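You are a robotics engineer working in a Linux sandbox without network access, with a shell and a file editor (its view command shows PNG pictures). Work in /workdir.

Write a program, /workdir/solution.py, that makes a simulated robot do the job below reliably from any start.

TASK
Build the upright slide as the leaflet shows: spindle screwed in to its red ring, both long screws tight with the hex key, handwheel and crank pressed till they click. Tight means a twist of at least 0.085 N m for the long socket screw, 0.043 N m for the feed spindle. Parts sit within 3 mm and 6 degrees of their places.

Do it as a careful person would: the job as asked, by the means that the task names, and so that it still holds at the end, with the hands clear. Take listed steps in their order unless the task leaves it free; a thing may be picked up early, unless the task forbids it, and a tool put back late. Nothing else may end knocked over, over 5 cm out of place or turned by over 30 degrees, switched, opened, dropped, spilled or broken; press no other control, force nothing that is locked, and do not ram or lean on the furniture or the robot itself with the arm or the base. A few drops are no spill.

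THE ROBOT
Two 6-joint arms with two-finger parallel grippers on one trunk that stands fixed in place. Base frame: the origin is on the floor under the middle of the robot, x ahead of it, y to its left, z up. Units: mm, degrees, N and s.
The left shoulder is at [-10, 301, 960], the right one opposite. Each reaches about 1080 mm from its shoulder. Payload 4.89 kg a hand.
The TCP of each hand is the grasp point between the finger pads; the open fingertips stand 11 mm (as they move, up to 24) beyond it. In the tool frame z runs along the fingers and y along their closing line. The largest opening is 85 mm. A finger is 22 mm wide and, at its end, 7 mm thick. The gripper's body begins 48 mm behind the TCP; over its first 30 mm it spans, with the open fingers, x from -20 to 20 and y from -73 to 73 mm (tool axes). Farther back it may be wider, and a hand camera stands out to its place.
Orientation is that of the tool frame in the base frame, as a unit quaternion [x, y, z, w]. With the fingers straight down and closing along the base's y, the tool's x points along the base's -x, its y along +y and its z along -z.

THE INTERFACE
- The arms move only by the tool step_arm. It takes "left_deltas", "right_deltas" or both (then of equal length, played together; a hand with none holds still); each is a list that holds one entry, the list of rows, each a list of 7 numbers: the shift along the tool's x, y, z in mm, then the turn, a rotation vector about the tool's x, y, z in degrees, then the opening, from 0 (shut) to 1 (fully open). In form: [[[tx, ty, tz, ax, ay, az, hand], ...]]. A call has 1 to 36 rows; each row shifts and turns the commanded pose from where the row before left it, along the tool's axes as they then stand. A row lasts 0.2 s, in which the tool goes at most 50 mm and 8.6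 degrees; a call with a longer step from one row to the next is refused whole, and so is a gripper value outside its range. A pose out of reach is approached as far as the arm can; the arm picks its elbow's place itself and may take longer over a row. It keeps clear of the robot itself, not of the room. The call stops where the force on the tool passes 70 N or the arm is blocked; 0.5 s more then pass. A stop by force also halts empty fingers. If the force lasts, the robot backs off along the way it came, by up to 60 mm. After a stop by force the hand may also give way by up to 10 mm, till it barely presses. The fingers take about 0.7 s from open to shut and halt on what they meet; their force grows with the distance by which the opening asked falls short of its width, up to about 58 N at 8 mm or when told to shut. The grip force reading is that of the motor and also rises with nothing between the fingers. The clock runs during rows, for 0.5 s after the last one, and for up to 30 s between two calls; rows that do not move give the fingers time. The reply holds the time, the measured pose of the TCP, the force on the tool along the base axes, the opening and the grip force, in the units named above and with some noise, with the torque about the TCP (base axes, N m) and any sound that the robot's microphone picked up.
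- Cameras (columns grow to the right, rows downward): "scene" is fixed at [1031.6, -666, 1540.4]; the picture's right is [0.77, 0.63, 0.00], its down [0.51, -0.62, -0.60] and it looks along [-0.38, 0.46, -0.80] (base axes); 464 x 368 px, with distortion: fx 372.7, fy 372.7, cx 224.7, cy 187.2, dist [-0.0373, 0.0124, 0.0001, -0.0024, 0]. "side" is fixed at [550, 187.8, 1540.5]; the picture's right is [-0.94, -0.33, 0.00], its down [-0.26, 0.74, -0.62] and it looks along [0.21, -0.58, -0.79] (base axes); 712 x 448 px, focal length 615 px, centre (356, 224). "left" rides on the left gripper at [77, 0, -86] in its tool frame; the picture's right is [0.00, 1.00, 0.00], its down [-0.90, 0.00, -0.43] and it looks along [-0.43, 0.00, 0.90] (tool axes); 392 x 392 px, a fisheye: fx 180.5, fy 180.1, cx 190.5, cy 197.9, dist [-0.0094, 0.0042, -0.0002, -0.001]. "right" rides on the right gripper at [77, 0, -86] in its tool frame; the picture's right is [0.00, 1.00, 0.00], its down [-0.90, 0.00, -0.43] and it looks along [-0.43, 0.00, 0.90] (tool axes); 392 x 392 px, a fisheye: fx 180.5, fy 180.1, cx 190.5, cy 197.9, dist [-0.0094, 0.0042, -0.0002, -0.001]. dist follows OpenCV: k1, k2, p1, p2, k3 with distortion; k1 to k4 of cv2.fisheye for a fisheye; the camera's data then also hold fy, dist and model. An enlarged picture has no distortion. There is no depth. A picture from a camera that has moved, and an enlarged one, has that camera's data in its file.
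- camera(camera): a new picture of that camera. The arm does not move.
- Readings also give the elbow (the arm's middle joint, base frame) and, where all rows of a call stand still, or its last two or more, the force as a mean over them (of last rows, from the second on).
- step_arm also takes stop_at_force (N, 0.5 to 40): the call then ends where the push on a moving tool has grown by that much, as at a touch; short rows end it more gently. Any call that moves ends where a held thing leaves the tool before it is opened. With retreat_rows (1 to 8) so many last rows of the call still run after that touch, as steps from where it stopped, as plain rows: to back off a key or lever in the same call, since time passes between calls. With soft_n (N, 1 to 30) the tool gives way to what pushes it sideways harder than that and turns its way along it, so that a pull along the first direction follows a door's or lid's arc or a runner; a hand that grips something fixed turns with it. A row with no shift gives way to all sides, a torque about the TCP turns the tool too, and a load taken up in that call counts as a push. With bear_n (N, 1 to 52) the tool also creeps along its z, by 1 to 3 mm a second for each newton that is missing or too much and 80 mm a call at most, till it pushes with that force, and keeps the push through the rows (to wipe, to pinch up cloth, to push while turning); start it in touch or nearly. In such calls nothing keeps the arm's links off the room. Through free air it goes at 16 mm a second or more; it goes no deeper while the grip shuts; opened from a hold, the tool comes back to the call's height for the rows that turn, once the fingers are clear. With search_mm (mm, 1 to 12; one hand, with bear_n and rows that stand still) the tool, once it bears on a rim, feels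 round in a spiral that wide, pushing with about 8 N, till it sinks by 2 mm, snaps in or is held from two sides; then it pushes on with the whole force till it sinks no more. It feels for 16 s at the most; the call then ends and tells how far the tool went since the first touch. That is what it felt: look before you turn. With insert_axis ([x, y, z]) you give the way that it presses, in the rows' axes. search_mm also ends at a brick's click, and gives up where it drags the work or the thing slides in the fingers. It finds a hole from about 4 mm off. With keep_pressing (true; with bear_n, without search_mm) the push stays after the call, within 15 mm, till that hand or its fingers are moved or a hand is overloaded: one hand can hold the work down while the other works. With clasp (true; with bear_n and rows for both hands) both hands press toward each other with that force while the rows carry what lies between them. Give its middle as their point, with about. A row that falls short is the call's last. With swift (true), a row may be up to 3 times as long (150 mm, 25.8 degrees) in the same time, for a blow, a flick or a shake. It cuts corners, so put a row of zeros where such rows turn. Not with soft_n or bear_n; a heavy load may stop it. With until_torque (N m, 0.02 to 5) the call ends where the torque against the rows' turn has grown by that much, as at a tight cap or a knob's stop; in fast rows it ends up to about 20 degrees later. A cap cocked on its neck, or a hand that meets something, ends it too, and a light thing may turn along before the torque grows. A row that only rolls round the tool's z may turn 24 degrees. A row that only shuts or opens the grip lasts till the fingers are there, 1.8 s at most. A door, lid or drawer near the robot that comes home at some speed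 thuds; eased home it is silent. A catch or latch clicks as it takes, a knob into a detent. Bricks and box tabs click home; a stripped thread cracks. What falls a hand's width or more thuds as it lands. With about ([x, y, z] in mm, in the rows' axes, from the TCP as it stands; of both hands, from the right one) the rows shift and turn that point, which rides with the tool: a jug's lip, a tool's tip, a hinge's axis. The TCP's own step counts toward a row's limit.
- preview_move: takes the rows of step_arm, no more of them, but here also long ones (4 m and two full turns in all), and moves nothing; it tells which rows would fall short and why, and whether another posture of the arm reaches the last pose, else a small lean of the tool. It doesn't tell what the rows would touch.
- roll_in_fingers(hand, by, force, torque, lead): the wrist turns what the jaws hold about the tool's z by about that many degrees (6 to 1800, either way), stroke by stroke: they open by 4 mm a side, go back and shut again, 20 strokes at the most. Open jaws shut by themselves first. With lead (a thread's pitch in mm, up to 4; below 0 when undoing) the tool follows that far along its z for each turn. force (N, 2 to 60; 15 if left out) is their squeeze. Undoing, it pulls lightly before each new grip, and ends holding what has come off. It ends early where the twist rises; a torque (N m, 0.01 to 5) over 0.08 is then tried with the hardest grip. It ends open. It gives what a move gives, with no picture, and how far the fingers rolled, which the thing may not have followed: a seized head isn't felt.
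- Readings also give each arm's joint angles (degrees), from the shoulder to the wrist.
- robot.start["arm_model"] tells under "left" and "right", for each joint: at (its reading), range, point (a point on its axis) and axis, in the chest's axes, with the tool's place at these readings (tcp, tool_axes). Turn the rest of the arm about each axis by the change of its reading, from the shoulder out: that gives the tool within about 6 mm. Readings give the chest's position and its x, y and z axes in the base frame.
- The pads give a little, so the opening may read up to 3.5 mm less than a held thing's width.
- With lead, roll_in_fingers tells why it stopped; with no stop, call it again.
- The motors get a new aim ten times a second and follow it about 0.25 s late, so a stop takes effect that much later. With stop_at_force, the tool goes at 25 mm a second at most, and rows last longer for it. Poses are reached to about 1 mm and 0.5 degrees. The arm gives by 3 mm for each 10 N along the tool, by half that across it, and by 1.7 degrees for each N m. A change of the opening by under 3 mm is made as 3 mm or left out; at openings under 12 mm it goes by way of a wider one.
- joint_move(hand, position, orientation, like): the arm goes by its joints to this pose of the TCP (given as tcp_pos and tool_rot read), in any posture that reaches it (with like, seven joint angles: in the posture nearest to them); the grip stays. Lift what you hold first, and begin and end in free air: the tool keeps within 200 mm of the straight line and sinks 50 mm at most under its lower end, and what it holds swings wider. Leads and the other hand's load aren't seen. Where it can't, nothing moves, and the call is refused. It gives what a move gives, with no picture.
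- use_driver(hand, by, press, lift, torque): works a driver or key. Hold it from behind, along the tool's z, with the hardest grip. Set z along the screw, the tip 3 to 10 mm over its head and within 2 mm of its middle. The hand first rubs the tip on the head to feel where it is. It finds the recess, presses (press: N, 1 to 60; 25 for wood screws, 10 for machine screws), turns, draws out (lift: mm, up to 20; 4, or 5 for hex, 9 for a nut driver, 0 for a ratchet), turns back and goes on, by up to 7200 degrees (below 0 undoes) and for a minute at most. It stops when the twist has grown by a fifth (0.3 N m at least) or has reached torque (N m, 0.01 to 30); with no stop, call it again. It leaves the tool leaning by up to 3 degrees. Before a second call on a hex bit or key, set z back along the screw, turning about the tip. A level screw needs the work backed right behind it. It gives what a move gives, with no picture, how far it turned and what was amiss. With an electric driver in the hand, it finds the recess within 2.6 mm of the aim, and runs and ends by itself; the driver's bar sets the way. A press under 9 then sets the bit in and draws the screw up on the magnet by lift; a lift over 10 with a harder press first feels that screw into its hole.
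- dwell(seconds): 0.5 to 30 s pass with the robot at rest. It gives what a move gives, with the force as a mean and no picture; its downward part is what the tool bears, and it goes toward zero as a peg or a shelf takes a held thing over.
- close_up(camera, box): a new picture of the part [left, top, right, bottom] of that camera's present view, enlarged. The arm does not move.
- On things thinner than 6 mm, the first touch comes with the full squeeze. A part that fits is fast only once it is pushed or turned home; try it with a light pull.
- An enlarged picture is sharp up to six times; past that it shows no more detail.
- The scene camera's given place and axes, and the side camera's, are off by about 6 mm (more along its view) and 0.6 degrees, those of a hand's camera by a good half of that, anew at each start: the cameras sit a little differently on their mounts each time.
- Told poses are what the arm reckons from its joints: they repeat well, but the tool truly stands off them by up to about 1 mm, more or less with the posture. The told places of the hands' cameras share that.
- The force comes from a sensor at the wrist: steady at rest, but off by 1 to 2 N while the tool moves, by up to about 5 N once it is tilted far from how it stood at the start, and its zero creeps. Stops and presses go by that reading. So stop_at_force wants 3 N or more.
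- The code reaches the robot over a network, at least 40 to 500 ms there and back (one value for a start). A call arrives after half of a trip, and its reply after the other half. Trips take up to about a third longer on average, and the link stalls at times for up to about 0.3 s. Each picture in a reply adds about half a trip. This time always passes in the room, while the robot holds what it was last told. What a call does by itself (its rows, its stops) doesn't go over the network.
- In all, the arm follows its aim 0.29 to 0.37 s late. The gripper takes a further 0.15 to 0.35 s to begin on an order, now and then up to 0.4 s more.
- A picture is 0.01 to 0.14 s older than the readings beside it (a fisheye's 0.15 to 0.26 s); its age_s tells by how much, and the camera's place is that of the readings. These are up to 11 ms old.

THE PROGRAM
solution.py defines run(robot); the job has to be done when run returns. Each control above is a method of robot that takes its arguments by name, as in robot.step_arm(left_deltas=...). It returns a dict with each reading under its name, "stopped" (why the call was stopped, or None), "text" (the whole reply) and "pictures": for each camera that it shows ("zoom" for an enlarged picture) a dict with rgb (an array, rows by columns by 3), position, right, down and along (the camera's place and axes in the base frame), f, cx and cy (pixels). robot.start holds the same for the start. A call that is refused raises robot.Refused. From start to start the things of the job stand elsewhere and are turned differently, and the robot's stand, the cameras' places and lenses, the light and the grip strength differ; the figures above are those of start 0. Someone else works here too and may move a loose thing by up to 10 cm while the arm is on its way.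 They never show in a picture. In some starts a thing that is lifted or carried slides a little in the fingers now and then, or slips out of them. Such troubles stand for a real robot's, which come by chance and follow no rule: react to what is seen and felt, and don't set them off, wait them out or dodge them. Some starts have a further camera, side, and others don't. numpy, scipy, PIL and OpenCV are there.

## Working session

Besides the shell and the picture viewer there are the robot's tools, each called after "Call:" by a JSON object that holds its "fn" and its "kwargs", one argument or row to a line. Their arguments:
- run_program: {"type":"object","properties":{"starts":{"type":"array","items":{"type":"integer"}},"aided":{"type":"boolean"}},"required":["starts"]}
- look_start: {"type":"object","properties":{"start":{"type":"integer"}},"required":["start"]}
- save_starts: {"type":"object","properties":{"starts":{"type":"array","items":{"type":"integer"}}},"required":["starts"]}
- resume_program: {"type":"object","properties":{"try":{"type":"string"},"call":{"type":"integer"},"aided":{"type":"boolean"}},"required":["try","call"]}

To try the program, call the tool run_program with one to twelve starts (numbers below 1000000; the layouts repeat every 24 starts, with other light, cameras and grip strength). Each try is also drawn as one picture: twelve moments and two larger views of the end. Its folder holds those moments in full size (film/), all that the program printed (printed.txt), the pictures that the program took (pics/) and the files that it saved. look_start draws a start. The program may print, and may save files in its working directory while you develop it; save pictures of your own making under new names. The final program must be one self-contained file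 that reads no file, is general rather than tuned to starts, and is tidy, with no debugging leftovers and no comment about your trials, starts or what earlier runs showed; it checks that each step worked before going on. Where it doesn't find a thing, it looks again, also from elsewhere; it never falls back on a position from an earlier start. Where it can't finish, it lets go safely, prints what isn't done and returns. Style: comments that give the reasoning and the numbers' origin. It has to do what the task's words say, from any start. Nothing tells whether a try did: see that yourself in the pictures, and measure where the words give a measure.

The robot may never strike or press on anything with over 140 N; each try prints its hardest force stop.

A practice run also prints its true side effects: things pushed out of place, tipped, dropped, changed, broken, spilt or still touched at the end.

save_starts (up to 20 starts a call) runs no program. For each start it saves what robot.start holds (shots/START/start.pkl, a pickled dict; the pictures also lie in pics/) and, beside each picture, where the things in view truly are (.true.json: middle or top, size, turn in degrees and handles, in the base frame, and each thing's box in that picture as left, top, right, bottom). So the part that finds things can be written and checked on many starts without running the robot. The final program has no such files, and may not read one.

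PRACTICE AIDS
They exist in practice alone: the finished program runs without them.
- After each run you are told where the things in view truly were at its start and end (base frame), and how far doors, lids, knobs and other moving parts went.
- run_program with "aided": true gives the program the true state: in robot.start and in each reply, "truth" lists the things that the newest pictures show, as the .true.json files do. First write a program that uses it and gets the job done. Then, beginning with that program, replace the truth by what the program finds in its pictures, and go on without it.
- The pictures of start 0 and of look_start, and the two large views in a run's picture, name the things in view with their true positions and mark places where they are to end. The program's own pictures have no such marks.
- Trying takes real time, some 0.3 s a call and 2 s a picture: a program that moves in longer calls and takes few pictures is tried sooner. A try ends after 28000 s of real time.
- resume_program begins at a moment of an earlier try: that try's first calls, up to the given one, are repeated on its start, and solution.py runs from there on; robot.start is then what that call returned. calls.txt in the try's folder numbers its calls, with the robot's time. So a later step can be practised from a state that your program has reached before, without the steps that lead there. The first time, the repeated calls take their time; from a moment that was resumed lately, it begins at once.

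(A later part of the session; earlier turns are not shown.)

```bash
cd /workdir; sed -n 268,610p p6_job.py
```

```text
            hand.rise(HOVER)
            raise Setback(f"the fingers did not close on the {part.name}")
        self.bad_grasps.clear()
        self.origin = part.pose, hole
        # Closing has centred the part between the pads.
        hold = inverse(hand.pose) @ part.pose
        hand.held, hand.held_width, hand.is_askew, part.hole = part, hand.width, False, None
        hand.hold = hand.rough_hold = shift(-(hold - grasp.hold)[1, 3] * Y) @ hold
        lift = hole.depth + 10 if hole else 18
        if hole and not hand.posture(shift(lift * Z) @ hand.pose):
            hand.line(self.tipping(hole) @ hand.pose)
        hand.rise(lift, step=8)

    def tipping(self, hole):
        """The lean toward the shoulder that a hole in the rack allows; it adds 8 mm to the reach."""
        inward = (self.hand.shoulder - hole.pose[:3, 3]) * [1, 1, 0]
        return turn(np.cross(Z, inward / length(inward)), 1.5, carry(hole.pose, hole.depth / 2 * Z))

    def free_spots(self, part):
        """Points on the mat and well in reach at which a part can lie; near and roomy ones come first."""
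        hand, bench = self.hand, self.bench
        spots = carry(bench.frame, [[x, y, 0] for x in range(-40, 250, 25) for y in range(-440, 140, 25)])
        reach = length((spots - hand.shoulder)[:, :2])
        room = bench.room(spots, [part]) - np.sort(part.shape.high - part.shape.low)[1] / 2
        fixed = hand.obstacles(ignore=bench.parts)
        arm_room = [hand.arm_gap(tool_pose(spot + 30 * Z, 0), fixed, 30) for spot in spots]
        usable = (reach > 520) & (reach < 840) & (room > 12) & (np.array(arm_room) > ARM_MARGIN + 8)
        cost = length(spots - part.middle) - 6 * np.minimum(room, 60) + 2 * np.maximum(reach - 760, 0)
        return spots[usable][np.argsort(cost[usable])][:60]

    def free_places(self, part):
        """Poses at those points, the right way up."""
        rest = rests(part.name)[0]
        yaw = heading(part.pose[:3, :3] @ rest[0, :3])
        return [upright(spot, yaw + spin) @ rest
                for spot in self.free_spots(part) for spin in sorted(range(-150, 181, 30), key=abs)]

    def any_grasps(self, part, leans=ANY_LEAN):
        """Grasps that will do for moving a part; the hand leans and the arm comes as close as need be."""
        for margin, grip in itertools.product((ARM_MARGIN, ARM_MARGIN / 2), GRIPS[part.name]):
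            yield from itertools.islice(grasps(self.hand, part, leans, grip, margin), 6)

    def find_move(self, part, suits, places=None):
        """A grasp and a place with which a loose part can be moved to where it `suits`, or None."""
        options = list(itertools.islice(filter(self.is_usable, self.any_grasps(part)), 6))
        for place in (places or self.free_places(part)) * bool(options):
            if self.bench.gap(part, place) > 10:
                grasp = next((grasp for grasp in options if best_placing(
                    self.hand, part, grasp.hold, grasp.width, [place], HOVER) is not None), None)
                if grasp is not None and suppose(part, suits, pose=place):
                    return grasp, place
        return None

    def move(self, part, suits):
        """Moves a loose part that has just been inspected to where it `suits`; False if it can't."""
        found = self.find_move(part, suits)
        if found:
            self.pick(part, found[0])
            self.set_down([found[1]])
        return bool(found)

    def relocate(self, part, suits):
        """Moves a loose part to where it `suits`, or else moves what stands in the way of that."""
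        if self.move(part, suits):
            return
        for other in sorted([self.key, *self.loose()], key=lambda other: length(other.middle - part.middle)):
            # The key goes back to its rack afterward, so the new place has to suit with it there.
            wanted = functools.partial(suppose, other, suits, pose=other.pose) if other.hole else suits
            found = other is not part and suppose(other, functools.partial(self.find_move, part, wanted),
                                                  pose=shift(-500 * Z) @ other.pose)
            if not found:
                continue
            is_free = functools.partial(self.find_move, part, wanted, [found[1]])
            if other.hole:
                self.stand(other, [(hole, [spin]) for hole in self.key_holes(part) for spin in (90, -90, 0)
                                   if suppose(other, is_free, pose=hole.pose @ turn(Z, spin))])
                self.inspect(part)
                self.move(part, wanted)
                return self.return_key()
            self.inspect(other)
            if self.move(other, is_free):
                return
        self.bad_grasps.clear()
        raise Setback(f"the {part.name} is out of reach")

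    def key_holes(self, part):
        """Where the key can stand while a part is moved: in its rack or in the loose head plate."""
        holes = [self.key.hole, *self.bench.free_holes("screw")]
        for plate in self.named("head plate"):
            if plate in self.loose() and plate is not part:
                poses = [plate.pose @ shift(x * X) for x in BOTH_COLUMNS]
                poses.sort(key=lambda pose: length(pose[:3, 3] - self.hand.shoulder))
                holes += [Hole(pose, plate.shape.high[2], PLATE_HOLE) for pose in poses]
        return holes

    def placing(self, places, lift):
        hand = self.hand
        place = best_placing(hand, hand.held, hand.hold, hand.width, places, lift)
        if place is None:
            raise Setback(f"no room to put the {hand.held.name} in place")
        return place

    def check_hold(self):
        """Measures the held part; against another background if it doesn't stand out, or after a setback."""
        hand = self.hand
        for spin in (0, 50, -100)[self.tries % 2:]:
            if spin:
                hand.travel(hand.raised(turn(Z, spin, hand.pose[:3, 3]) @ hand.pose, hand.pose[2, 3] + 20))
            if hand.measure_hold():
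                return
        hand.is_askew = True
        raise Setback(f"the {hand.held.name} is not to be made out in the fingers")

    def hover(self, place, entry):
        """Brings the held part over a place, and measures it there: it may have slid on the way."""
        hand = self.hand
        for _ in range(3):
            before = hand.hold
            poses = [shift((entry + gap) * Z) @ place @ inverse(before) for gap in (18, 12)]
            hand.travel(next(filter(hand.posture, poses), poses[-1]))
            if not hand.measure_hold(is_at_seat=True):
                self.check_hold()
            elif length((hand.hold - before)[:3, 3]) < 2:
                return
        raise Setback(f"the {hand.held.name} does not stay put in the fingers")

    def descend(self, goal):
        """Lowers the held part toward a pose until it is felt.

        Over a long way the arm drifts by enough to lean the loose slide, so that is taken in
        stages, each of which brings the gripped spot back into line.
        """
        hand, part = self.hand, self.hand.held
        spot, aside = GRIPS[part.name][0].spot, 0 * X
        distance = part.position[2] - goal[2, 3]
        stages = int(distance / 30) + 1
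        for _ in range(stages):
            if hand.line(shift(aside - distance / stages * Z) @ hand.pose, 1.6, stop_at_force=8, soft_n=3):
                return
            aside = (carry(goal, spot) - carry(part.pose, spot)) * [1, 1, 0]

    def lower_onto(self, place, entry, is_rest=True):
        """Lowers the held part to a place that it starts to enter `entry` higher.

        The hand is sent well below a place where the part should come to rest, so that it is
        felt there.  If it is held up on the way, it is lifted a little and tried slightly aside.
        """
        hand, part = self.hand, self.hand.held
        if part.shape.is_rod:
            self.check_hold()  # while its tip is still clear of the seat
        self.hover(place, entry)
        height, slack = entry + 1, min(3, 0.7 * entry)
        for nudge in NUDGES:
            hand.settle(shift(nudge + (height + 2) * Z) @ place @ inverse(hand.hold), hand.hold[:3, 3])
            self.descend(shift(nudge - 9 * is_rest * Z) @ place)
            if part.position[2] - place[2, 3] >= slack:
                hand.measure_hold(is_at_seat=True)  # it may have slid, or been turned by a touch on the rim
            height = part.position[2] - place[2, 3]
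            if abs(height) < slack:
                return
            if height < 0:
                break
        if part.name in ("spindle", "screw") and height < 10:
            # A thread catches at the first touch, and would bring the whole slide along.
            hand.line(turn(Z, 100, part.position) @ hand.pose)
        hand.rise(entry + 18 - height, step=5)
        raise Setback(f"the {part.name} does not go home")

    def let_go(self, place, gap=RELEASE_GAP):
        hand = self.hand
        part, hand.held = hand.held, None
        hand.pause()  # a part that is let go while it still rocks may jump
        hand.set_fingers(min(hand.width + 2 * gap + 1, FULL_OPENING))
        part.pose = place
        hand.back_off()

    def set_down(self, places):
        """Puts the held part on the mat, at the first of the places that has room for the hand."""
        hand = self.hand
        place = next((place for place in places if best_placing(
            hand, hand.held, hand.hold, hand.width, [place], HOVER) is not None), None)
        if place is None:
            raise Setback(f"no room to put the {hand.held.name} down")
        hand.travel(shift(18 * Z) @ place @ inverse(hand.hold))
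        hand.measure_hold()
        hand.settle(shift(10 * Z) @ place @ inverse(hand.hold), within=1)
        if not hand.lower(20, force=6, step=1.6):
            raise Setback("the mat was not felt")
        self.let_go(place)

    def stand(self, part, options):
        """Stands a part in a hole: the first of the options (hole, spins) that the hand can manage."""
        hand = self.hand
        for hole, spins in options:
            places = [lean @ hole.pose @ turn(Z, spin) for lean in (np.eye(4), self.tipping(hole)) for spin in spins]
            lift = hole.depth + 12
            if hand.held is not part:
                if part.hole and not any(self.plans(part, places, lift)):
                    continue
                self.fetch(part, places, lift)
            place = best_placing(hand, part, hand.hold, hand.width, places, lift)
            if place is not None:
                mouth = Thing(hole.mouth, hole.pose @ shift(hole.depth * Z))
                place = self.aim([mouth], place @ inverse(hand.hold)) @ place
                self.origin = place, hole  # if it slips now, that is where it is likely to land
                self.lower_onto(place, hole.depth)
                part.hole = hole
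                return self.let_go(place)
        raise Setback(f"no hole to stand the {part.name} in")

    def return_key(self):
        """Puts the key back as it stood at first, unless it is there."""
        key, home = self.key, self.bench.holes["key"][0]
        if key.hole is not home or length(rotation_between(key.pose, home.pose)) > 20:
            self.stand(key, [(home, [0])])

    def laying_poses(self, lean):
        """The poses, the roomiest first, in which the leaning hand or its load all but touches the mat."""
        hand, part, options = self.hand, self.hand.held, []
        obstacles, with_bench = hand.obstacles(ignore=self.bench.fixtures[:1]), hand.obstacles()
        load, opening = carry(hand.hold, part.shape.surface(8)), round(min(hand.width + 2 * TOPPLE_GAP, FULL_OPENING))
        low = carry(tool_pose((0, 0, 0), 0, lean), np.vstack([gripper(opening)[1], load]))[:, 2].min()
        for spot, yaw in itertools.product(self.free_spots(part), range(0, 360, 20)):
            pose = tool_pose(spot + (2 - low) * Z, yaw, lean)
            pose = shift((spot - carry(pose, load).mean(0)) * [1, 1, 0]) @ pose
            if self.bench.inset(carry(pose, load)).min() > 30 and hand.arm_gap(pose, with_bench) >= ARM_MARGIN:
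                gap = hand.clearance(pose, obstacles, opening, load, 25)
                options += [(gap + min(self.bench.room(spot, [part]), 90) / 2, pose)] * int(gap > 8)
        return [pose for _, pose in sorted(options, key=lambda option: -option[0])]

    def shed(self):
        """Lays a part that is held askew on the mat by feel, as nearly the right way up as may be."""
        hand, part = self.hand, self.hand.held
        for lean in sorted(LAYING_LEANS, key=lambda lean: abs(topple(part.name, leaning(hand.hold, lean)))):
            for pose in self.laying_poses(lean)[:12]:
                height = max(HOVER, hand.pose[2, 3] - pose[2, 3])
                if hand.posture(shift(height * Z) @ pose) and hand.route(shift(height * Z) @ pose) is not None:
                    hand.travel(shift(height * Z) @ pose)
                    hand.lower(height + 30, force=5, step=2.5)
                    part.has_fallen = True
                    self.let_go(part.pose, TOPPLE_GAP)
                    hand.rise(60, stop_at_force=10)
                    return hand.set_fingers(0)
        raise Setback(f"no room to put the {part.name} down")

    def recover(self, part):
        """Finds a part that has fallen, and gets it to lie on the mat as a loose part should."""
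        for _ in range(5):
            if part.hole:
                self.inspect(part)
                break
            pose = self.look_for(part, part.pose)
            if pose is None:
                self.lose(part)
                raise Setback(f"the {part.name} is not where it was")
            part.pose = pose
            # The third row of a pose holds its tilt and its height.
            lies_flat = any(np.allclose(pose[2] - [0, 0, 0, self.bench.height], rest[2], atol=0.02)
                            for rest in rests(part.name))
            if lies_flat and topple(part.name, pose) < 0.5:
                break
            self.rescue(part)
        else:
            raise Setback(f"the {part.name} does not come to lie properly")
        part.has_fallen = False

    def rescue(self, part):
        """Lays a part that has toppled or lies on top of something on a clear spot.

        Taken up with the hand leaning one way and let go with it leaning the other, it turns by
        up to 120 degrees, after which even one that was on its back drops the right way up.
        """
        def rights_it(grasp):
            return min(topple(part.name, leaning(grasp.hold, lean)) for lean in LAYING_LEANS) < 0.7

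        options = self.any_grasps(part)
        if topple(part.name, part.pose) > 0.5:
            righting = (grasp for lean in (45, -45, 35, -35, 20, -20) for grasp in self.any_grasps(part, [lean]))
            options = itertools.chain(filter(rights_it, righting), options)
        grasp = next(filter(self.is_usable, options), None)
        try:
            if grasp is None:
                self.bad_grasps.clear()
                raise Setback(f"no way to take hold of the {part.name}")
            self.pick(part, grasp)
        except Setback:
            part.missed_at.append(part.position)
            if len(part.missed_at) % 2 == 0:  # it may be something else that lies here
                self.lose(part)
            raise
        self.hand.is_askew = True
        self.shed()

    def put_away(self):
        """Frees the hand of what it holds."""
        part = self.hand.held
        if part is None:
            return
        if self.hand.is_askew:  # so high up, it clears all else however it hangs
            self.hand.rise(max(self.bench.height + 300 - self.hand.pose[2, 3], 0), stop_at_force=10)
            self.shed()
        elif part is self.key:
            self.return_key()
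        elif part.name in RACK_HOLES:
            self.stand(part, [(hole, EVERY_SPIN) for hole in self.bench.free_holes(part.name)])
        else:
            self.set_down(self.free_places(part))


# ---------------------------------------------------------------------------------------- job

# Where a part goes on the foot: its x, the height of its underside when home and when it first
# meets its seat, the faces to aim by with their x and height, and the ways it may be turned.
Seat = namedtuple("Seat", "kind x home entry marks spins", defaults=[EVERY_SPIN])
COLUMN_TOPS = [(COLUMN_TOP, x, 112) for x in BOTH_COLUMNS]
COLUMN_SEATS = [Seat("column", x, 12, 22, [(FOOT_HOLE, x, 22)]) for x in BOTH_COLUMNS]
RING_SEATS = [Seat("buffer ring", x, 22, 112, [(COLUMN_TOP, x, 112)]) for x in BOTH_COLUMNS]
TABLE_SEAT = Seat("table", 0, 30, 112, COLUMN_TOPS, [0])
SPINDLE_SEAT = Seat("spindle", 0, 70, 72, [(NUT_MOUTH, 0, 72)])
THRUST_SEAT = Seat("thrust ring", 0, 104.5, 146, COLUMN_TOPS)
PLATE_SEAT = Seat("head plate", 0, 108, 146, COLUMN_TOPS, [0, 180])
SCREW_SEATS = [Seat("screw", x, 12, 124, [(PLATE_HOLE, x, 124)]) for x in BOTH_COLUMNS]
COLLAR_SEAT = Seat("collar", 0, 124, 146, [(SPINDLE_TOP, 0, 146)])
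WHEEL_SEAT = Seat("handwheel", 0, 138.2, 146, [(COLLAR_TOP, 0, 136)], [0])
CRANK_SEAT = Seat("crank", CRANK_OFFSET, 146, 153, [(CRANK_HOLE, CRANK_OFFSET, 153)])
FINISHED_SLIDE = Shape().solid((-58, 58), (-38, 38), (0, 22)).solid((-44, 44), (-32, 32), (0, 160))
RING_FALL = 24  # the palm would meet the column's top 18 mm before a buffer ring is down
# Threads: the way down to the stop, the pitch, and a twist of about twice what counts as tight.
SPINDLE_TRAVEL, SPINDLE_PITCH, SPINDLE_TWIST = 9.0, 1.5, 0.1
SCREW_TRAVEL, SCREW_PITCH, SCREW_TWIST, SOCKET_DEPTH = 6.0, 1.0, 0.15, 4.0
STROKE_START, STROKE = 160, 300  # five flats of the hexagon, so the key fits again where it began
PRESS_FORCES = (25, 38, 50)  # push fits take up to 45 N
ATTEMPTS = 12


class Job(Handler):
    """The steps of the leaflet."""

    def has_room(self):
        """Whether the hand can fit the table, lift the screws in and turn the key where the foot stands."""
        hand, pose = self.hand, self.foot.pose
        obstacles = hand.obstacles(ignore=[self.foot])
```

```bash
cd /workdir; cat p1_shapes.py
```

```text
"""Builds the upright slide of the leaflet with one arm and its hand camera.

The program finds the bench by its bolted racks, calibrates the hand camera on the columns
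that stand there and surveys the loose parts.  Each part is then measured from straight above,
picked up, measured again in the fingers, and lowered onto its freshly measured seat until it
is felt to rest at the right height.

Units are mm, degrees and N.  Poses are 4x4 matrices, in the base frame unless said otherwise.
"""
import contextlib
import copy
import functools
import itertools
from collections import namedtuple

import cv2
import numpy as np
from scipy import ndimage
from scipy.optimize import least_squares
from scipy.spatial.transform import Rotation


class Setback(Exception):
    """A step did not work out; it may be tried again."""


class Unreachable(Setback):
    """The arm finds no way to a place."""


class Dropped(Setback):
    """A part has left the fingers."""

    def __init__(self, part):
        super().__init__(f"the {part.name} left the fingers")
        self.part = part


# ------------------------------------------------------------------------------------ poses

X, Y, Z = np.eye(3)


def shift(vector):
    pose = np.eye(4)
    pose[:3, 3] = vector
    return pose


def turn(axis, degrees, pivot=(0, 0, 0)):
    pose = np.eye(4)
    pose[:3, :3] = cv2.Rodrigues(np.radians(degrees) * np.asarray(axis, float))[0]
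    pose[:3, 3] = pivot - pose[:3, :3] @ pivot
    return pose


def upright(position, yaw=0.0):
    return shift(position) @ turn(Z, yaw)


def tool_pose(position, yaw, lean=0.0):
    """Fingers down and closing across `yaw`; a lean tips them toward that direction."""
    return upright(position, yaw) @ turn(Y, 180 - lean)


def moved_to(pose, position):
    return shift(position - pose[:3, 3]) @ pose


def carry(pose, points):
    return np.asarray(points, float) @ pose[:3, :3].T + pose[:3, 3]


def inverse(pose):
    return np.linalg.inv(pose)


def length(vectors):
    return np.linalg.norm(vectors, axis=-1)


def heading(vector):
    return np.degrees(np.arctan2(vector[1], vector[0]))


def wrapped(degrees):
    return (degrees + 180) % 360 - 180


def around(point, width):
    """Eight points on a level circle."""
    angles = np.radians(range(0, 360, 45))
    return point + width / 2 * (np.outer(np.cos(angles), X) + np.outer(np.sin(angles), Y))


def rotation_between(start, end):
    """The rotation vector from one pose to another, in the first one's axes."""
    return Rotation.from_matrix(start[:3, :3].T @ end[:3, :3]).as_rotvec(degrees=True)


# ----------------------------------------------------------------------------------- shapes

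class Shape:
    """Boxes and turned bodies, for distances, and their edges, for matching with pictures."""

    def __init__(self):
        self.middles, self.halves, self.is_round = [], [], []
        self.low, self.high = np.full(3, np.inf), np.full(3, -np.inf)
        self.circles, self.lines, self.barrels = [], [], []
        self.fillets = []

    def solid(self, xs, ys, zs, is_round=False):
        low, high = np.sort(np.array([xs, ys, zs], float)).T
        self.low, self.high = np.minimum(self.low, low), np.maximum(self.high, high)
        self.middles.append((low + high) / 2)
        self.halves.append((high - low) / 2)
        self.is_round.append(is_round)
        return self

    def box(self, xs, ys, zs, chamfer=0.0):
        """A block with its edges; the chamfer runs round its top."""
        def outline(inset, z):
            return [np.array([xs[i] + inset * (1 - 2 * i), ys[j] + inset * (1 - 2 * j), z])
                    for i, j in ((0, 0), (1, 0), (1, 1), (0, 1))]
        loops = [outline(0, zs[0]), outline(0, zs[1] - chamfer)]
        self.lines += zip(*loops)
        for loop in loops + [outline(chamfer, zs[1])] * (chamfer > 0):
            self.lines += zip(loop, loop[1:] + loop[:1])
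        return self.solid(xs, ys, zs)

    def rounded(self, xs, ys, zs, radius):
        """A block with rounded edges, which show only where they are part of its outline."""
        sides = np.array([xs, ys, zs], float)
        for along in range(3):
            for signs in itertools.product((-1, 1), repeat=2):
                outward = np.insert(signs, along, 0)
                middle = sides.mean(1) + outward * (np.ptp(sides, axis=1) / 2 - radius)
                half = np.eye(3)[along] * (np.ptp(sides[along]) / 2 - radius)
                self.fillets.append((middle - half, middle + half, radius, outward))
        return self.solid(*sides + np.array([0.3, -0.3]) * radius)

    def turned(self, *profile):
        """A body of revolution about z from its (radius, height) profile, bottom to top."""
        self.circles += [(np.array([0.0, 0.0, z]), radius, 0) for radius, z in profile]
        for (r0, z0), (r1, z1) in zip(profile, profile[1:]):
            radius = min(r0, r1)
            if z1 > z0:
                self.solid((-radius, radius), (-radius, radius), (z0, z1), is_round=True)
                self.barrels += [(radius, z0, z1)] * (r0 == r1)
        return self

    def holes(self, xs, z, bore, mouth=None):
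        """Holes along the x axis; where the mouth is chamfered, the bore begins that much deeper."""
        circles = [(bore, 0)] if mouth is None else [(bore, mouth - bore), (mouth, 0)]
        self.circles += [(np.array([x, 0.0, z]), *circle) for x in xs for circle in circles]
        return self

    @property
    def is_rod(self):
        return np.argmax(self.high - self.low) == 2

    def distance(self, points):
        """The signed distance of points, given in the shape's frame, from its surface."""
        halves, is_round = np.array(self.halves), np.array(self.is_round)
        offset = abs(points[..., None, :] - np.array(self.middles))
        beyond = offset - halves
        radial = np.hypot(offset[..., 0], offset[..., 1]) - halves[:, 0]
        beyond[..., 0] = np.where(is_round, radial, beyond[..., 0])
        beyond[..., 1] = np.where(is_round, -np.inf, beyond[..., 1])
        return (length(np.maximum(beyond, 0)) + np.minimum(beyond.max(-1), 0)).min(-1)

    def surface(self, spacing):
        """Points spread over the outside of every solid."""
        points = []
        for middle, half, is_round in zip(self.middles, self.halves, self.is_round):
            axes = [np.linspace(-1, 1, int(np.ceil(2 * h / spacing)) + 1) for h in half]
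            grid = np.stack(np.meshgrid(*axes), -1).reshape(-1, 3)
            grid = grid[abs(grid).max(1) == 1]
            if is_round:
                grid[:, :2] /= np.maximum(1, length(grid[:, :2]))[:, None]
            points.append(middle + grid * half)
        return np.vstack(points)

    def edges(self, eye, spacing):
        """Points on all edges and on the outlines seen from `eye`, with their tangents."""
        lines, points, tangents = list(self.lines), [], []
        for radius, z0, z1 in self.barrels:
            if length(eye[:2]) > radius:
                for side in (-1, 1):
                    angle = np.arctan2(eye[1], eye[0]) + side * np.arccos(radius / length(eye[:2]))
                    base = radius * np.array([np.cos(angle), np.sin(angle), 0])
                    lines.append((base + z0 * Z, base + z1 * Z))
        for start, end, radius, outward in self.fillets:
            normal = np.cross(end - start, eye - start)
            normal *= np.sign(normal @ outward) / length(normal)
            if (normal * outward >= 0).all():
                lines.append((start + radius * normal, end + radius * normal))
        for start, end in lines:
            count = max(1, int(length(end - start) / spacing))
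            points.append(start + np.outer((np.arange(count) + 0.5) / count, end - start))
            tangents.append(np.tile((end - start) / length(end - start), (count, 1)))
        for middle, radius, depth in self.circles:
            sight = eye - middle  # a sunk circle is drawn where it appears in the face
            middle = middle + depth * sight * [1, 1, 0] / max(sight[2], length(sight) / 3)
            # Small circles get more than their share of points: they mark where parts mate.
            count = 4 * max(8, int(np.pi * radius / spacing / 2))
            angles = np.arange(count) * 2 * np.pi / count
            outward = np.outer(np.cos(angles), X) + np.outer(np.sin(angles), Y)
            points.append(middle + radius * outward)
            tangents.append(np.cross(Z, outward))
        return np.vstack(points), np.vstack(tangents)


class Thing:
    """A shape at a pose, and the hole that it stands in, if any."""

    def __init__(self, shape, pose, name="", hole=None):
        self.shape, self.pose, self.name, self.hole = shape, pose, name, hole
        self.has_fallen = False  # if so, it may lie any way up and on top of other things
        self.missed_at = []  # where it was thought to lie since then, but was not got hold of

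    @property
    def position(self):
        return self.pose[:3, 3]

    @property
    def middle(self):
        return carry(self.pose, (self.shape.low + self.shape.high) / 2)

    @property
    def top(self):
        """The upper end of its axis."""
        return carry(self.pose, self.shape.high * Z)

    def corners(self):
        return carry(self.pose, list(itertools.product(*zip(self.shape.low, self.shape.high))))

    def distance(self, points, within=np.inf):
        """Signed distances; those of `within` and more are not worked out."""
        local = carry(inverse(self.pose), points)
        near = ((local > self.shape.low - within) & (local < self.shape.high + within)).all(-1)
        result = np.full(near.shape, float(within))
        if near.any():
            result[near] = self.shape.distance(local[near])
        return result


def suppose(thing, question, **changes):
    """The answer to a question if the thing had another pose or shape."""
    was = {name: getattr(thing, name) for name in changes}
    vars(thing).update(changes)
    try:
        return question()
    finally:
        vars(thing).update(was)


def in_sight(points, eye, things):
    """Which points are not hidden from the eye by any of the things."""
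    rays = eye - points
    # Fine steps near the point catch its own part; later ones are finer than a finger is thick.
    steps = np.concatenate([[0.7, 1.5, 2.5, 4], np.arange(6, length(rays).min() - 30, 4)])
    samples = points[:, None] + (rays / length(rays)[:, None])[:, None] * steps[:, None]
    seen = np.ones(len(points), bool)
    low, high = samples.min((0, 1)), samples.max((0, 1))
    for thing in things:
        corners = thing.corners()
        if (corners.max(0) > low).all() and (corners.min(0) < high).all():
            seen[seen] = (thing.distance(samples[seen], within=1) > -0.1).all(1)
    return seen


def face(*rims, bore=()):
    """Circles about the origin: the rims at the end of a rod and the mouth of a hole."""
    outer = max(*rims, *bore, 0)
    shape = Shape().solid((-outer, outer), (-outer, outer), (-0.1, 0), is_round=True)
    for circles in [*zip(rims), *[bore] * bool(bore)]:
        shape.holes([0], 0, *circles)
    return shape


# The parts, as measured in enlarged pictures.  Each stands on its origin as it does in the
# finished slide, with x along the line of the columns and the table's slots toward -y.
COLUMN_OFFSET = 24.0
CRANK_OFFSET = 19.0
BOTH_COLUMNS = (-COLUMN_OFFSET, COLUMN_OFFSET)
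SHAPES = {
    "foot": Shape().box((-58, 58), (-38, 38), (0, 22), 0.9).holes(BOTH_COLUMNS, 22, 7.1, 8.15),
    "column": Shape().turned((6.5, 0), (7, 0.5), (7, 99.5), (6.5, 100)).holes([0], 100, 3.2, 4.1),
    "buffer ring": Shape().turned((12, 0), (12, 7.8)).holes([0], 8, 7.2, 8.4),
    "table": Shape().box((-38, 38), (-21, 13), (0, 35.8)).holes(BOTH_COLUMNS, 36, 7.15)
                    .turned((9, 36), (9, 41.5), (8.5, 42)).holes([0], 42, 4.35, 5.7)
                    .holes(BOTH_COLUMNS, 0, 7.15).holes([0], 0, 5),
    "spindle": Shape().turned((4.2, 0), (5, 0.8), (5, 37.5), (9, 37.5), (9, 43.3), (5, 43.5),
                              (5, 75.3), (4, 75.5), (4, 84.1), (3.05, 85)),
    "thrust ring": Shape().turned((10, 0), (10, 6.6), (9.6, 7)).holes([0], 7, 5.1, 6.25),
    "head plate": Shape().box((-38, 38), (-16, 16), (0, 16), 0.8).holes([0], 16, 5.1, 5.9)
                         .holes(BOTH_COLUMNS, 16, 3.3, 4).holes(BOTH_COLUMNS, 0, 7.6).holes([0], 0, 10.8),
    "screw": Shape().turned((2.4, 0), (3, 0.6), (3, 118), (5, 118), (5, 123.5), (4.5, 124))
                    .holes([0], 124, 2.8),
    "key": Shape().turned((2.7, 0), (2.7, 70), (7.7, 70), (7.7, 91))
                  .rounded((-34, 34), (-8, 8), (90, 106), 4),
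    "collar": Shape().turned((13, 0), (13, 11.8)).holes([0], 12, 5.1, 5.7),
    "handwheel": Shape().turned((12, 0), (27, 6), (27, 15), (26, 16)).holes([0], 16, 4.05, 4.55)
                        .holes([CRANK_OFFSET], 16, 3.15).holes([0], 0, 4.3),
    "crank": Shape().turned((2.4, 0), (3, 0.6), (3, 8), (6.4, 8), (6.4, 34.2), (4.7, 36)),
}
# Faces to aim by.
FOOT_HOLE, PLATE_HOLE, CRANK_HOLE = face(bore=(7.1, 8.15)), face(bore=(3.3, 4)), face(3.15)
COLUMN_TOP, NUT_MOUTH = face(6.5, 7, bore=(3.2, 4.1)), face(8.5, 9, bore=(4.35, 5.7))
SCREW_HEAD, COLLAR_TOP = face(2.8, 4.5, 5), face(13, bore=(5.1, 5.7))
SPINDLE_TOP = face(3.05, 4).holes([0], -9.6, 5)
ROUND_PARTS = ("column", "buffer ring", "spindle", "thrust ring", "screw", "collar", "handwheel", "crank")
# The ways in which a part can lie, as a tilt and a roll about its own axis.  All but the first
# come only of a fall; rings and columns are the same either way up.
UPRIGHT, ON_SIDE, ON_BACK = (0, 0), (90, 0), (180, 0)
LYING = {
    "foot": [UPRIGHT],
    "table": [UPRIGHT, ON_BACK, ON_SIDE, (90, 90), (90, 180), (90, 270)],
    "head plate": [UPRIGHT, ON_BACK, ON_SIDE, (90, 90)],
    "handwheel": [UPRIGHT, ON_BACK, ON_SIDE],
    "buffer ring": [UPRIGHT, ON_SIDE], "thrust ring": [UPRIGHT, ON_SIDE], "collar": [UPRIGHT, ON_SIDE],
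    "column": [ON_SIDE, UPRIGHT], "spindle": [ON_SIDE, UPRIGHT], "screw": [ON_SIDE],
    "crank": [ON_SIDE, UPRIGHT, ON_BACK], "key": [(90, 90)],
}


@functools.lru_cache(None)
def rests(kind):
    """The poses in which a part can lie on z = 0, about the origin."""
    shape = SHAPES[kind]
    poses = [turn(Y, tilt) @ turn(Z, roll) for tilt, roll in LYING[kind]]
    return [shift([*-Thing(shape, pose).middle[:2], -carry(pose, shape.surface(2))[:, 2].min()]) @ pose
            for pose in poses]


def topple(kind, pose):
    """How far a part is tipped from the way it should lie: 1 for a quarter turn, 2 on its back."""
    return rests(kind)[0][2, 2] - pose[2, 2]
```

```bash
cd /workdir; cat p4_hand.py
```

```text
# ------------------------------------------------------------------------------------- arms

# Link sizes, worked out from robot.start["arm_model"]: the wrist's offset from the plane of the
# arm, upper arm, forearm, the link between the wrist's bends, and from there to the TCP.
WRIST_OFFSET, UPPER_ARM, FOREARM, WRIST_LINK, TOOL_LENGTH = 134, 425, 392, 100, 242
LONGEST_SPAN = UPPER_ARM + FOREARM - 2.5
ROLL_LIMIT, ROLL_STOP = 168, 175  # of the last joint
FULL_OPENING = 85
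NOMINAL_MOUNT = shift([76.6, 0, -85.5]) @ turn(Y, -25.45) @ turn(Z, 90)  # the camera in the tool
# Hand yaw and lean, distance, and the view's tilt and bearing; yaws count from the arm's direction.
CALIBRATION_VIEWS = ((0, 0, 170, 0, 0), (0, 0, 260, 0, 0), (0, 0, 190, 22, 180), (0, 0, 190, 22, 90),
                     (0, -35, 170, 28, 0), (0, 15, 170, 35, 180), (100, 0, 170, 0, 0), (-100, 0, 170, 0, 0))
ROUTE_MARGIN = 14  # fast moves stray a few mm from their line
SLIDE = 8  # with that margin, enough for a part that slides as far as the pads let it
ARM_MARGIN = 12  # where the arm stops; in passing, half of it will do
CRUISING_HEIGHT = 50  # the table, the tallest loose part, is 42 high


def tip_reach(opening):
    """How far the fingertips stand beyond the TCP; they swing back as they open."""
    return np.interp(opening, [0, 12, 25, 42, 64, 85], [22.9, 23.2, 22.7, 21.2, 16.7, 9.7])


@functools.lru_cache(None)
def gripper(opening):
    """The hand's shape in the tool frame, as pictures of it show, and points on its surface."""
    shape, inner, tip = Shape(), opening / 2, tip_reach(opening)
    # Each finger's outer flank runs from its tip over a knuckle to a knee beside the palm.
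    knee, knee_y = -61 - 0.28 * opening, 62 + opening / 12
    flank = [knee, tip - 51, tip - 18, tip - 6], [knee_y, inner + 32, inner + 13, inner + 7]
    levels = [*(tip - np.array([0, 6, 14, 22, 30, 38, 46, 55, 64, 74])), -97]
    for side in (-1, 1):
        for bottom, top in zip(levels, levels[1:]):
            outer, half_x = np.interp([top, bottom], *flank).max(), 11 + 3 * (top < tip - 23)
            shape.solid((-half_x, half_x), (side * inner, side * outer), (top, bottom))
        shape.solid((-20, 20), (side * inner, side * (inner + 14)), (-70, tip - 37))  # inner link
    shape.solid((-20, 20), (-42, 42), (-104, -55))  # palm
    shape.solid((-39, 39), (-39, 39), (-170, -100), is_round=True)  # motor
    shape.solid((-55, -30), (-20, 20), (-122, -86))  # junction box
    # The camera and its bracket take up room, but can't block the camera's own view.
    camera = Shape().solid((62, 97), (-16, 16), (-118, -84)).solid((30, 62), (-16, 16), (-135, -110))
    points = np.vstack([shape.surface(7.5), camera.surface(9)])
    # Points where two solids meet lie inside the whole.
    inside = np.all([shape.distance(points + 0.5 * side * axis) < 0.1 for axis in (X, Y, Z) for side in (-1, 1)], 0)
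    return shape, np.unique(points[~inside].round(1), axis=0)


def between(start, end, long_way=False, step=15.0, step_angle=5.0):
    """Poses from one to another: the hand's lean and its spin about the upright change evenly."""
    def split(pose):
        normal = np.cross(-Z, pose[:3, 2])
        lean = normal / (length(normal) + 1e-12) * np.arctan2(length(normal), -pose[2, 2])
        return lean, heading(-Rotation.from_rotvec(-lean).apply(pose[:3, 0]))
    (lean0, yaw0), (lean1, yaw1) = split(start), split(end)
    spin = wrapped(yaw1 - yaw0)
    spin -= 360 * np.sign(spin) * long_way
    way, angle = end[:3, 3] - start[:3, 3], abs(spin) + np.degrees(length(lean1 - lean0))
    count = int(max(length(way) / step, angle / step_angle)) + 1
    poses = []
    for share in np.arange(1, count + 1) / count:
        pose = tool_pose(start[:3, 3] + share * way, yaw0 + share * spin)
        pose[:3, :3] = cv2.Rodrigues(lean0 + share * (lean1 - lean0))[0] @ pose[:3, :3]
        poses.append(pose)
    return poses


def least_gap(spots, obstacles, enough, radii=0.0):
    """The least gap, up to `enough`, from points or balls to the obstacles."""
    (things, lows, highs), reach = obstacles, np.max(radii) + enough
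    near = np.flatnonzero(((spots.max(0) + reach > lows) & (spots.min(0) - reach < highs)).all(1))
    return min([enough, *[(things[i].distance(spots, reach) - radii).min() for i in near]])


class Hand:
    """One arm with its gripper and camera."""

    def __init__(self, robot, name, bench):
        self.robot, self.name, self.bench = robot, name, bench
        self.side = 1 if name == "left" else -1
        start = self.reply = robot.start
        self.shoulder = np.add(start["arm_model"][name]["point"][0], start["chest position"])
        self.lens = start["pictures"][name]
        self.mount = NOMINAL_MOUNT
        self.opening = FULL_OPENING  # as last asked for
        self.held, self.hold = None, None  # the part in the fingers and its pose in the tool frame
        self.held_width = None
        self.is_askew = False  # whether the held part sits in some way that can't be measured
        self.rough_hold = None  # as at the grasp; measuring starts from here, so errors don't add up
        self.sounds = []
        self.other = None

    # Readings

    def reading(self, key):
        return self.reply[f"{self.name}_{key}"]

    @property
    def pose(self):
        pose = shift(self.reading("tcp_pos"))
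        pose[:3, :3] = Rotation.from_quat(self.reading("tool_rot")).as_matrix()
        return pose

    @property
    def width(self):
        return self.reading("gripper_width")

    @property
    def slide(self):
        """How far the held part has been seen to slide since it was grasped."""
        return abs(self.hold - self.rough_hold)[2, 3]

    # Reach and room

    def posture(self, pose):
        """The last joint's angle and balls (x, y, z, radius) that cover the arm; None out of reach."""
        axis = pose[:3, 2]
        wrist = pose[:3, 3] - TOOL_LENGTH * axis - self.shoulder
        if length(wrist[:2]) < 2 * WRIST_OFFSET:
            return None
        bearing = np.radians(heading(wrist)) + self.side * np.arcsin(WRIST_OFFSET / length(wrist[:2]))
        outward = np.array([np.cos(bearing), np.sin(bearing), 0])
        leftward = np.array([-outward[1], outward[0], 0])
        link = np.cross(axis, leftward)
        if length(link) < 0.5:  # the wrist would be near its singular posture
            return None
        link /= length(link)
        bend, inward = wrist - WRIST_LINK * link, -self.side * leftward
        span = np.hypot(bend @ outward, bend[2])
        roll = np.degrees(np.arctan2(-link @ pose[:3, 1], -link @ pose[:3, 0]))
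        # A move may end a little past the limit, and there has to be a way back from there.
        roll_limit = min(max(abs(self.reading("joint angles")[-1]) + 2, ROLL_LIMIT), ROLL_STOP - 1)
        if not 200 < span < LONGEST_SPAN or abs(roll) > roll_limit:
            return None
        rise = np.arctan2(bend[2], bend @ outward) + np.arccos(
            (UPPER_ARM ** 2 + span ** 2 - FOREARM ** 2) / (2 * UPPER_ARM * span))
        elbow = UPPER_ARM * (np.cos(rise) * outward + np.sin(rise) * Z)
        hub = bend - WRIST_OFFSET * inward
        limbs = ((138 * inward, elbow + 138 * inward, 60, 9), (elbow + 150 * inward, elbow, 62, 4),
                 (elbow, hub, 56, 14), (hub, bend, 44, 5),
                 (bend - 20 * link, wrist, 44, 4), (wrist - 20 * axis, wrist + 90 * axis, 42, 4))
        return roll, np.vstack([np.c_[np.linspace(a, b, count) + self.shoulder, np.full(count, radius)]
                                for a, b, radius, count in limbs])

    def obstacles(self, ignore=()):
        """All that this arm must not touch, the other arm included, each with its bounding box."""
        things = [thing for thing in self.bench.things if thing is not self.held and thing not in ignore]
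        other, posture = Shape(), self.other.posture(self.other.pose)
        for *middle, radius in posture[1] if posture else ():
            other.solid(*[(value - radius, value + radius) for value in middle], is_round=True)
        things.append(Thing(Shape().solid((-100, 100), (-75, 75), (-170, 25)), self.other.pose))
        things += [Thing(other, np.eye(4))] * bool(posture)
        corners = np.array([thing.corners() for thing in things])
        return things, corners.min(1), corners.max(1)

    def arm_gap(self, pose, obstacles, enough=ARM_MARGIN):
        """The least gap, up to `enough`, from the arm's links to anything."""
        posture = self.posture(pose)
        if posture is None:
            return -np.inf
        return least_gap(posture[1][:, :3], obstacles, enough, posture[1][:, 3])

    def clearance(self, pose, obstacles, opening=None, load=None, enough=ROUTE_MARGIN, margin=ARM_MARGIN):
        """The least gap, up to `enough`, from the hand and its load (tool frame points) to anything.

        Where the arm's links don't keep their margin, there is none at all.
        """
        if self.arm_gap(pose, obstacles, margin + 1) < margin:
            return -np.inf
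        points = gripper(round(self.width if opening is None else opening))[1]
        return least_gap(carry(pose, points if load is None else np.vstack([points, load])), obstacles, enough)

    def load(self):
        """Points on the held part, in the tool frame, as it is and as it would be after a slide."""
        if self.held is None:
            return None
        points = carry(self.hold, self.held.shape.surface(8))
        return np.vstack([points, points - SLIDE * self.pose[2, :3]])

    def raised(self, pose, height):
        """The pose at this height or above, drawn toward the shoulder if the arm's reach needs it."""
        inward = (self.shoulder - pose[:3, 3]) * [1, 1, 0]
        for pull in range(0, 200, 8):
            corner = shift(max(0, height - pose[2, 3]) * Z + pull * inward / length(inward)) @ pose
            if self.posture(corner):
                break
        return corner

    def route(self, goal, start=None):
        """The lowest clear way as legs of (end, whether it spins the long way, least gap), or None."""
        start, obstacles, load = self.pose if start is None else start, self.obstacles(), self.load()
        margin = np.clip(self.arm_gap(start, obstacles) - 2, -20, ARM_MARGIN / 2)
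        ends = [(pose[:3, 3], max(self.clearance(pose, obstacles, load=load, margin=margin), -5))
                for pose in (start, goal)]
        if ends[1][1] < 1:
            return None

        def leg(begin, end, long_way):
            poses, least = between(begin, end, long_way), np.inf
            postures = [self.posture(pose) for pose in poses]
            if None in postures or abs(np.diff([roll for roll, _ in postures])).max(initial=0) > 40:
                return None
            for pose in poses:
                # Straight over the ends a narrow gap will do; it has to open up away from them.
                wanted = [min(gap - 1, 2) + 0.4 * length((pose[:3, 3] - spot)[:2]) for spot, gap in ends]
                gap = self.clearance(pose, obstacles, load=load, margin=margin)
                if gap < min(ROUTE_MARGIN - 1, *wanted):
                    return None
                least = min(least, gap)
            return end, long_way, least

        def over(pose, height):
            # Loose parts may have been moved, so all but short ways pass over the tallest of them.
            points = np.vstack([gripper(round(self.width))[1], *[load] * (load is not None)])
            lacking = self.bench.height + CRUISING_HEIGHT - carry(pose, points)[:, 2].min()
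            is_far = length((goal - start)[:2, 3]) > 25
            return self.raised(pose, max(height, pose[2, 3] + lacking * is_far))

        def ways():
            heights = np.arange(min(start[2, 3], goal[2, 3], 1090), 1100, 25)
            yield from ([over(start, height), over(goal, height)] for height in heights)
            # Far out, the arm can rise only by drawing in, and may first have to swing clear.
            for height, swing in itertools.product(heights[::-2], (8, -8)):
                aside = turn(Z, swing, self.shoulder) @ over(start, 0)
                yield [over(start, 0), aside, over(aside, height), over(goal, height)]
            # Last come ways round by a hub, which had better be over the bench.
            bearing = heading(start[:3, 3] + goal[:3, 3] - 2 * self.shoulder)
            for reach, height in itertools.product((760, 660, 560), (940, 1000, 1060)):
                hub = upright(self.shoulder, bearing) @ tool_pose([reach, 0, 110], 0)
                yield [over(start, height), hub, over(goal, height)]

        for corners in ways():
            legs = []
            for begin, end in zip([start, *corners], [*corners, goal]):
                if not np.allclose(begin, end) and None not in legs:
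                    legs.append(leg(begin, end, False) or leg(begin, end, True))
            if None not in legs:
                return legs
        return None

    # Moving

    def call(self, control, **arguments):
        try:
            self.reply = getattr(self.robot, control)(**arguments)
        except self.robot.Refused as refusal:
            raise Setback(f"{control} was refused: {refusal}") from None
        self.sounds += [line for line in self.reply["text"].splitlines() if line.startswith("heard")]
        if self.held is not None:
            self.held.pose = self.pose @ self.hold
            if self.width < self.held_width / 2:
                part, self.held = self.held, None
                raise Dropped(part)
            if abs(self.width - self.held_width) > 2.5 and not self.is_askew:
                self.is_askew = True
                raise Setback(f"the {self.held.name} has turned in the fingers")
        return self.reply["stopped"]

    def play(self, rows, **options):
        """Runs rows of six numbers; returns why they were stopped, if they were."""
        rows = [[*map(float, row), self.opening / FULL_OPENING] for row in rows]
        for first in range(0, len(rows), 36):
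            stopped = self.call("step_arm", **{f"{self.name}_deltas": [rows[first:first + 36]]}, **options)
            if stopped:
                return stopped
        return None

    def follow(self, poses, rest=0, **options):
        """Rows are reckoned from where the tool is read to be, so no error adds up between moves."""
        poses = [self.pose, *poses]
        rows = [np.r_[(inverse(a) @ b)[:3, 3], rotation_between(a, b)] for a, b in zip(poses, poses[1:])]
        return self.play(rows + [np.zeros(6)] * rest, **options)

    def line(self, goal, step=40.0, long_way=False, **options):
        return self.follow(between(self.pose, goal, long_way, step, 8.3), **options)

    def rise(self, distance, step=20.0, **options):
        """Straight up, as far as the arm reaches."""
        poses = [pose for pose in between(self.pose, shift(distance * Z) @ self.pose, step=2) if self.posture(pose)]
        if poses:
            self.line(poses[-1], step, **options)

    def back_off(self):
        """Draws the open fingers off what they held: back along them, or else straight up."""
        goal = self.pose @ shift(-28 * Z)
        if self.posture(goal):
            self.line(goal, step=10)
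        else:
            self.rise(28, step=10)

    def lower(self, distance, force, step=3.0, **options):
        """Straight down until something pushes back; True if it did."""
        return bool(self.line(shift(-distance * Z) @ self.pose, step, stop_at_force=force, **options))

    def travel(self, goal):
        """Goes to a pose by a clear way, slowly where that is narrow, and comes to rest."""
        legs = self.route(goal)
        if legs is None:
            raise Unreachable("no clear way for the arm")
        for end, long_way, gap in legs:
            # A part that slips out flies on at the hand's speed, so loads are carried at 0.1 m/s.
            step = 14 if gap <= 9 else 20 if self.held else 40
            stopped = self.line(end, step, long_way, rest=3 * (end is legs[-1][0]))
            if stopped:
                raise Setback(f"a move was {stopped}")

    def regroup(self):
        """Leaves a corner for a pose high over the mat, by way of any pose near by that leads there."""
        middle = self.bench.middle
        goal = self.raised(tool_pose(middle, heading(middle - self.shoulder)), middle[2] + 300)
        for way, twist in np.random.default_rng(0).uniform(-1, 1, (60, 2, 3)) * np.linspace(0, 1, 60)[:, None, None]:
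            via = shift(100 * way) @ self.pose @ turn(twist, 25)
            if self.posture(via) and self.route(via) is not None and self.route(goal, via) is not None:
                self.travel(via)
                return self.travel(goal)

    def settle(self, goal, point=(0, 0, 0), within=0.35):
        """Works off the joints' play until a point of the tool frame stands where the goal has it.

        Each try ends going down, so that going on downward does not shift the play again.
        Turning back takes the play along, about 0.6 mm, so small misses are made up only in part.
        """
        for tries in range(4):
            miss = carry(goal, point) - carry(self.pose, point)
            askew = length(rotation_between(self.pose, goal))
            if length(miss[:2]) < within and abs(miss[2]) < 1.5 and askew < 0.6:
                return
            share = 0.4 if tries and length(miss) < 1.2 else 1
            aim = goal if askew > 0.5 else shift(share * miss) @ self.pose
            above = [shift(height * Z) @ aim for height in (5, 2.5, 0)]
            if self.follow(between(self.pose, above[0]) + above, rest=1):
                raise Setback("the hand has met something")

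    def roll(self, degrees, rest=0, **options):
        """Turns the hand about its own axis, in the longest rows that are allowed for it."""
        count = int(abs(degrees) / 24) + 1
        return self.play([[0, 0, 0, 0, 0, degrees / count]] * count + [np.zeros(6)] * rest, **options)

    def pause(self):
        self.play([np.zeros(6)] * 5)

    def set_fingers(self, opening):
        self.opening = opening
        self.play([np.zeros(6)] * 2)

    # Looking

    def snap(self, points):
        """An enlarged picture that takes in these points."""
        pixels = project(self.lens, self.pose @ self.mount, points)
        size = self.lens["rgb"].shape[0]
        # A sixth of the view is as sharp as it gets; boxes much over 160 px come back distorted.
        box = int(np.clip(np.ptp(pixels, axis=0).max(), size / 6 + 1, 160))
        left, top = np.clip((pixels.min(0) + pixels.max(0) - box) / 2, 0, size - box).astype(int).tolist()
        data = self.robot.close_up(camera=self.name, box=[left, top, left + box, top + box])["pictures"]["zoom"]
        # The picture's axes have one more decimal than the tool's reading, so they give its turn.
        tool = moved_to(camera_pose(data) @ inverse(NOMINAL_MOUNT), self.pose[:3, 3])
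        blockers = [Thing(gripper(max(0, round(self.width - 3)))[0], tool)] + [self.held] * bool(self.held)
        return Picture(data, tool @ self.mount, tool, blockers)

    def look(self, point, field, *arguments, **options):
        """Goes to a view of a spot and takes an enlarged picture that is `field` wide there."""
        pose = self.view(point, field, *arguments, **options)
        if pose is None:
            raise Unreachable("no place from which to look")
        self.travel(pose)
        return self.snap(around(point, field))

    def view(self, point, field, distance=160.0, like=None, bearing=None, tilts=(0, 8, 16, 24, 32, 40)):
        """The tool's pose for seeing a spot from as nearly straight above as the arm allows, or None.

        From there a place doesn't depend on heights, and with the hand turned as it will be
        to work there (`like`), the errors of the arm and the camera's mount largely cancel.
        The view tilts toward the shoulder if it must, or toward `bearing` if that is given.
        """
        like = self.pose if like is None else like
        bearing = heading(self.shoulder - point) if bearing is None else bearing
        turns = [like] + [tool_pose(point, yaw, lean) for lean in (0, -20, 20, -40, 40) for yaw in range(0, 360, 20)]
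        options = []
        for tilt, extra, hand in itertools.product(tilts, (0, 30, 60, 100), turns):
            ray = -(upright((0, 0, 0), bearing) @ turn(Y, tilt))[:3, 2]
            camera = hand[:3, :3] @ self.mount[:3]
            if ray @ camera[:, 2] > np.cos(np.radians(38)):
                cost = 6 * tilts.index(tilt) ** 1.3 + extra / 10 + length(rotation_between(like, hand)) / 12
                options.append((cost + 2 * (hand is not like), moved_to(hand, point - (distance + extra) * ray - camera[:, 3])))
        spots = point + min(0.25 * field, 30) * np.array([0 * X, X, -X, Y, -Y])
        obstacles, load = self.obstacles(), self.load()

        def is_good(pose):
            own = [Thing(gripper(round(self.width))[0], pose)]
            own += [Thing(self.held.shape, pose @ self.hold)] if self.held else []
            return (self.posture(pose) and in_sight(spots, carry(pose, self.mount[:3, 3]), own).all()
                    and self.clearance(pose, obstacles, load=load) >= ROUTE_MARGIN - 2)

        good = filter(is_good, (pose for _, pose in sorted(options, key=lambda option: option[0])))
        return next((pose for pose in itertools.islice(good, 8) if self.route(pose) is not None), None)

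    def measure_hold(self, is_at_seat=False):
        """Measures how the held part sits in the fingers; False if the picture doesn't show it well."""
        part = self.held
        points = carry(part.pose, part.shape.surface(8))
        picture = self.snap(part.middle + 1.25 * (np.vstack([points, points - 6 * Z]) - part.middle))
        # At its seat, a rod's tip is hidden or may be taken for the rim of the hole.
        is_tip_seen = not (is_at_seat and part.shape.is_rod)
        part.pose = picture.tool @ (self.rough_hold if is_tip_seen else self.hold)
        found = match_held(picture, part, GRIPS[part.name][0].spot, is_tip_seen)
        if found.quality > 0.5:
            self.hold = inverse(picture.tool) @ found.pose
        part.pose = self.pose @ self.hold
        return found.quality > 0.5

    def sight(self, anchors):
        """Views of the two column tops from all sides, as (picture, which column, pixel).

        Turning the hand shows where the camera sits across it; leaning it shows how far along.
        """
        middle, sightings = anchors.mean(0), []
        outward = heading(middle - self.shoulder)
        for yaw, lean, distance, tilt, bearing in CALIBRATION_VIEWS:
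            try:
                picture = self.look(middle, 80, distance, tool_pose(middle, outward + yaw, lean),
                                    outward + bearing, (tilt,))
            except Unreachable:
                continue
            for i, anchor in enumerate(anchors):
                found = match(picture, Thing(COLUMN_TOP, shift(anchor)), flat_play(anchor, 12))
                if found.quality > 0.65:
                    sightings.append((picture, i, picture.project(found.pose[:3, 3])))
        if len(sightings) < 1.2 * len(CALIBRATION_VIEWS):
            raise Setback("too few views of the columns to calibrate the camera")
        return sightings

    def calibrate(self, sightings, anchors, height_error):
        """Finds the camera's true mount and returns the places of the sighted column tops."""
        def unpack(values):
            mount = NOMINAL_MOUNT @ shift(values[:3]) @ turn(values[3:6], 1)
            return mount, anchors + np.c_[values[7:].reshape(2, 2), [values[6]] * 2]

        def misses(values):
            mount, places = unpack(values)
            seen = [(project(picture.lens, picture.tool @ mount, places[i]) - pixel)
                    * length(places[i] - picture.eye) / picture.lens["f"] for picture, i, pixel in sightings]
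            # A sighting is good to 0.2 mm; the mount is said to be off by some 4 mm and 0.4 degrees.
            return np.r_[np.ravel(seen) / 0.2, values[:7] / [4, 4, 6, 0.4, 0.4, 0.4, height_error]]

        solution = least_squares(misses, np.zeros(11), loss="soft_l1")
        if np.median(abs(solution.fun)) > 1.5:
            raise Setback("the views of the columns disagree")
        self.mount, places = unpack(solution.x)
        return places

    def touch(self, point):
        """Rests the shut fingertips on a point; returns how much higher than that they stopped."""
        self.set_fingers(0)
        poses = [tool_pose(point + (tip_reach(0) + 12) * Z, yaw) for yaw in range(0, 360, 30)]
        obstacles = self.obstacles()
        pose = max(poses, key=lambda pose: self.clearance(pose, obstacles, enough=8)
                   - length(rotation_between(self.pose, pose)) / 100)
        self.travel(pose)
        self.settle(pose, within=0.5)
        if not self.lower(19, force=5, step=1.2):
            self.rise(19)
            raise Setback("nothing is felt where a part should be")
        return self.pose[2, 3] - tip_reach(0) - point[2]

    def draw_in(self):
        """Pulls the hand a stretch toward its shoulder, which is safe before the room is known."""
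        inward = (self.shoulder - self.pose[:3, 3]) * [1, 1, 0]
        if length(inward) > 450:
            self.line(shift(90 * inward / length(inward) + 20 * Z) @ self.pose, rest=3)

    def park(self):
        """Folds the arm in, as far out of the other's way as the room allows."""
        for bearing in range(15, -75, -15):
            pose = turn(Z, self.side * bearing, self.shoulder) @ tool_pose(self.shoulder + [390, 0, 130], 0)
            if self.clearance(pose, self.obstacles(), enough=50) >= 50 and self.route(pose) is not None:
                return self.travel(pose)
```

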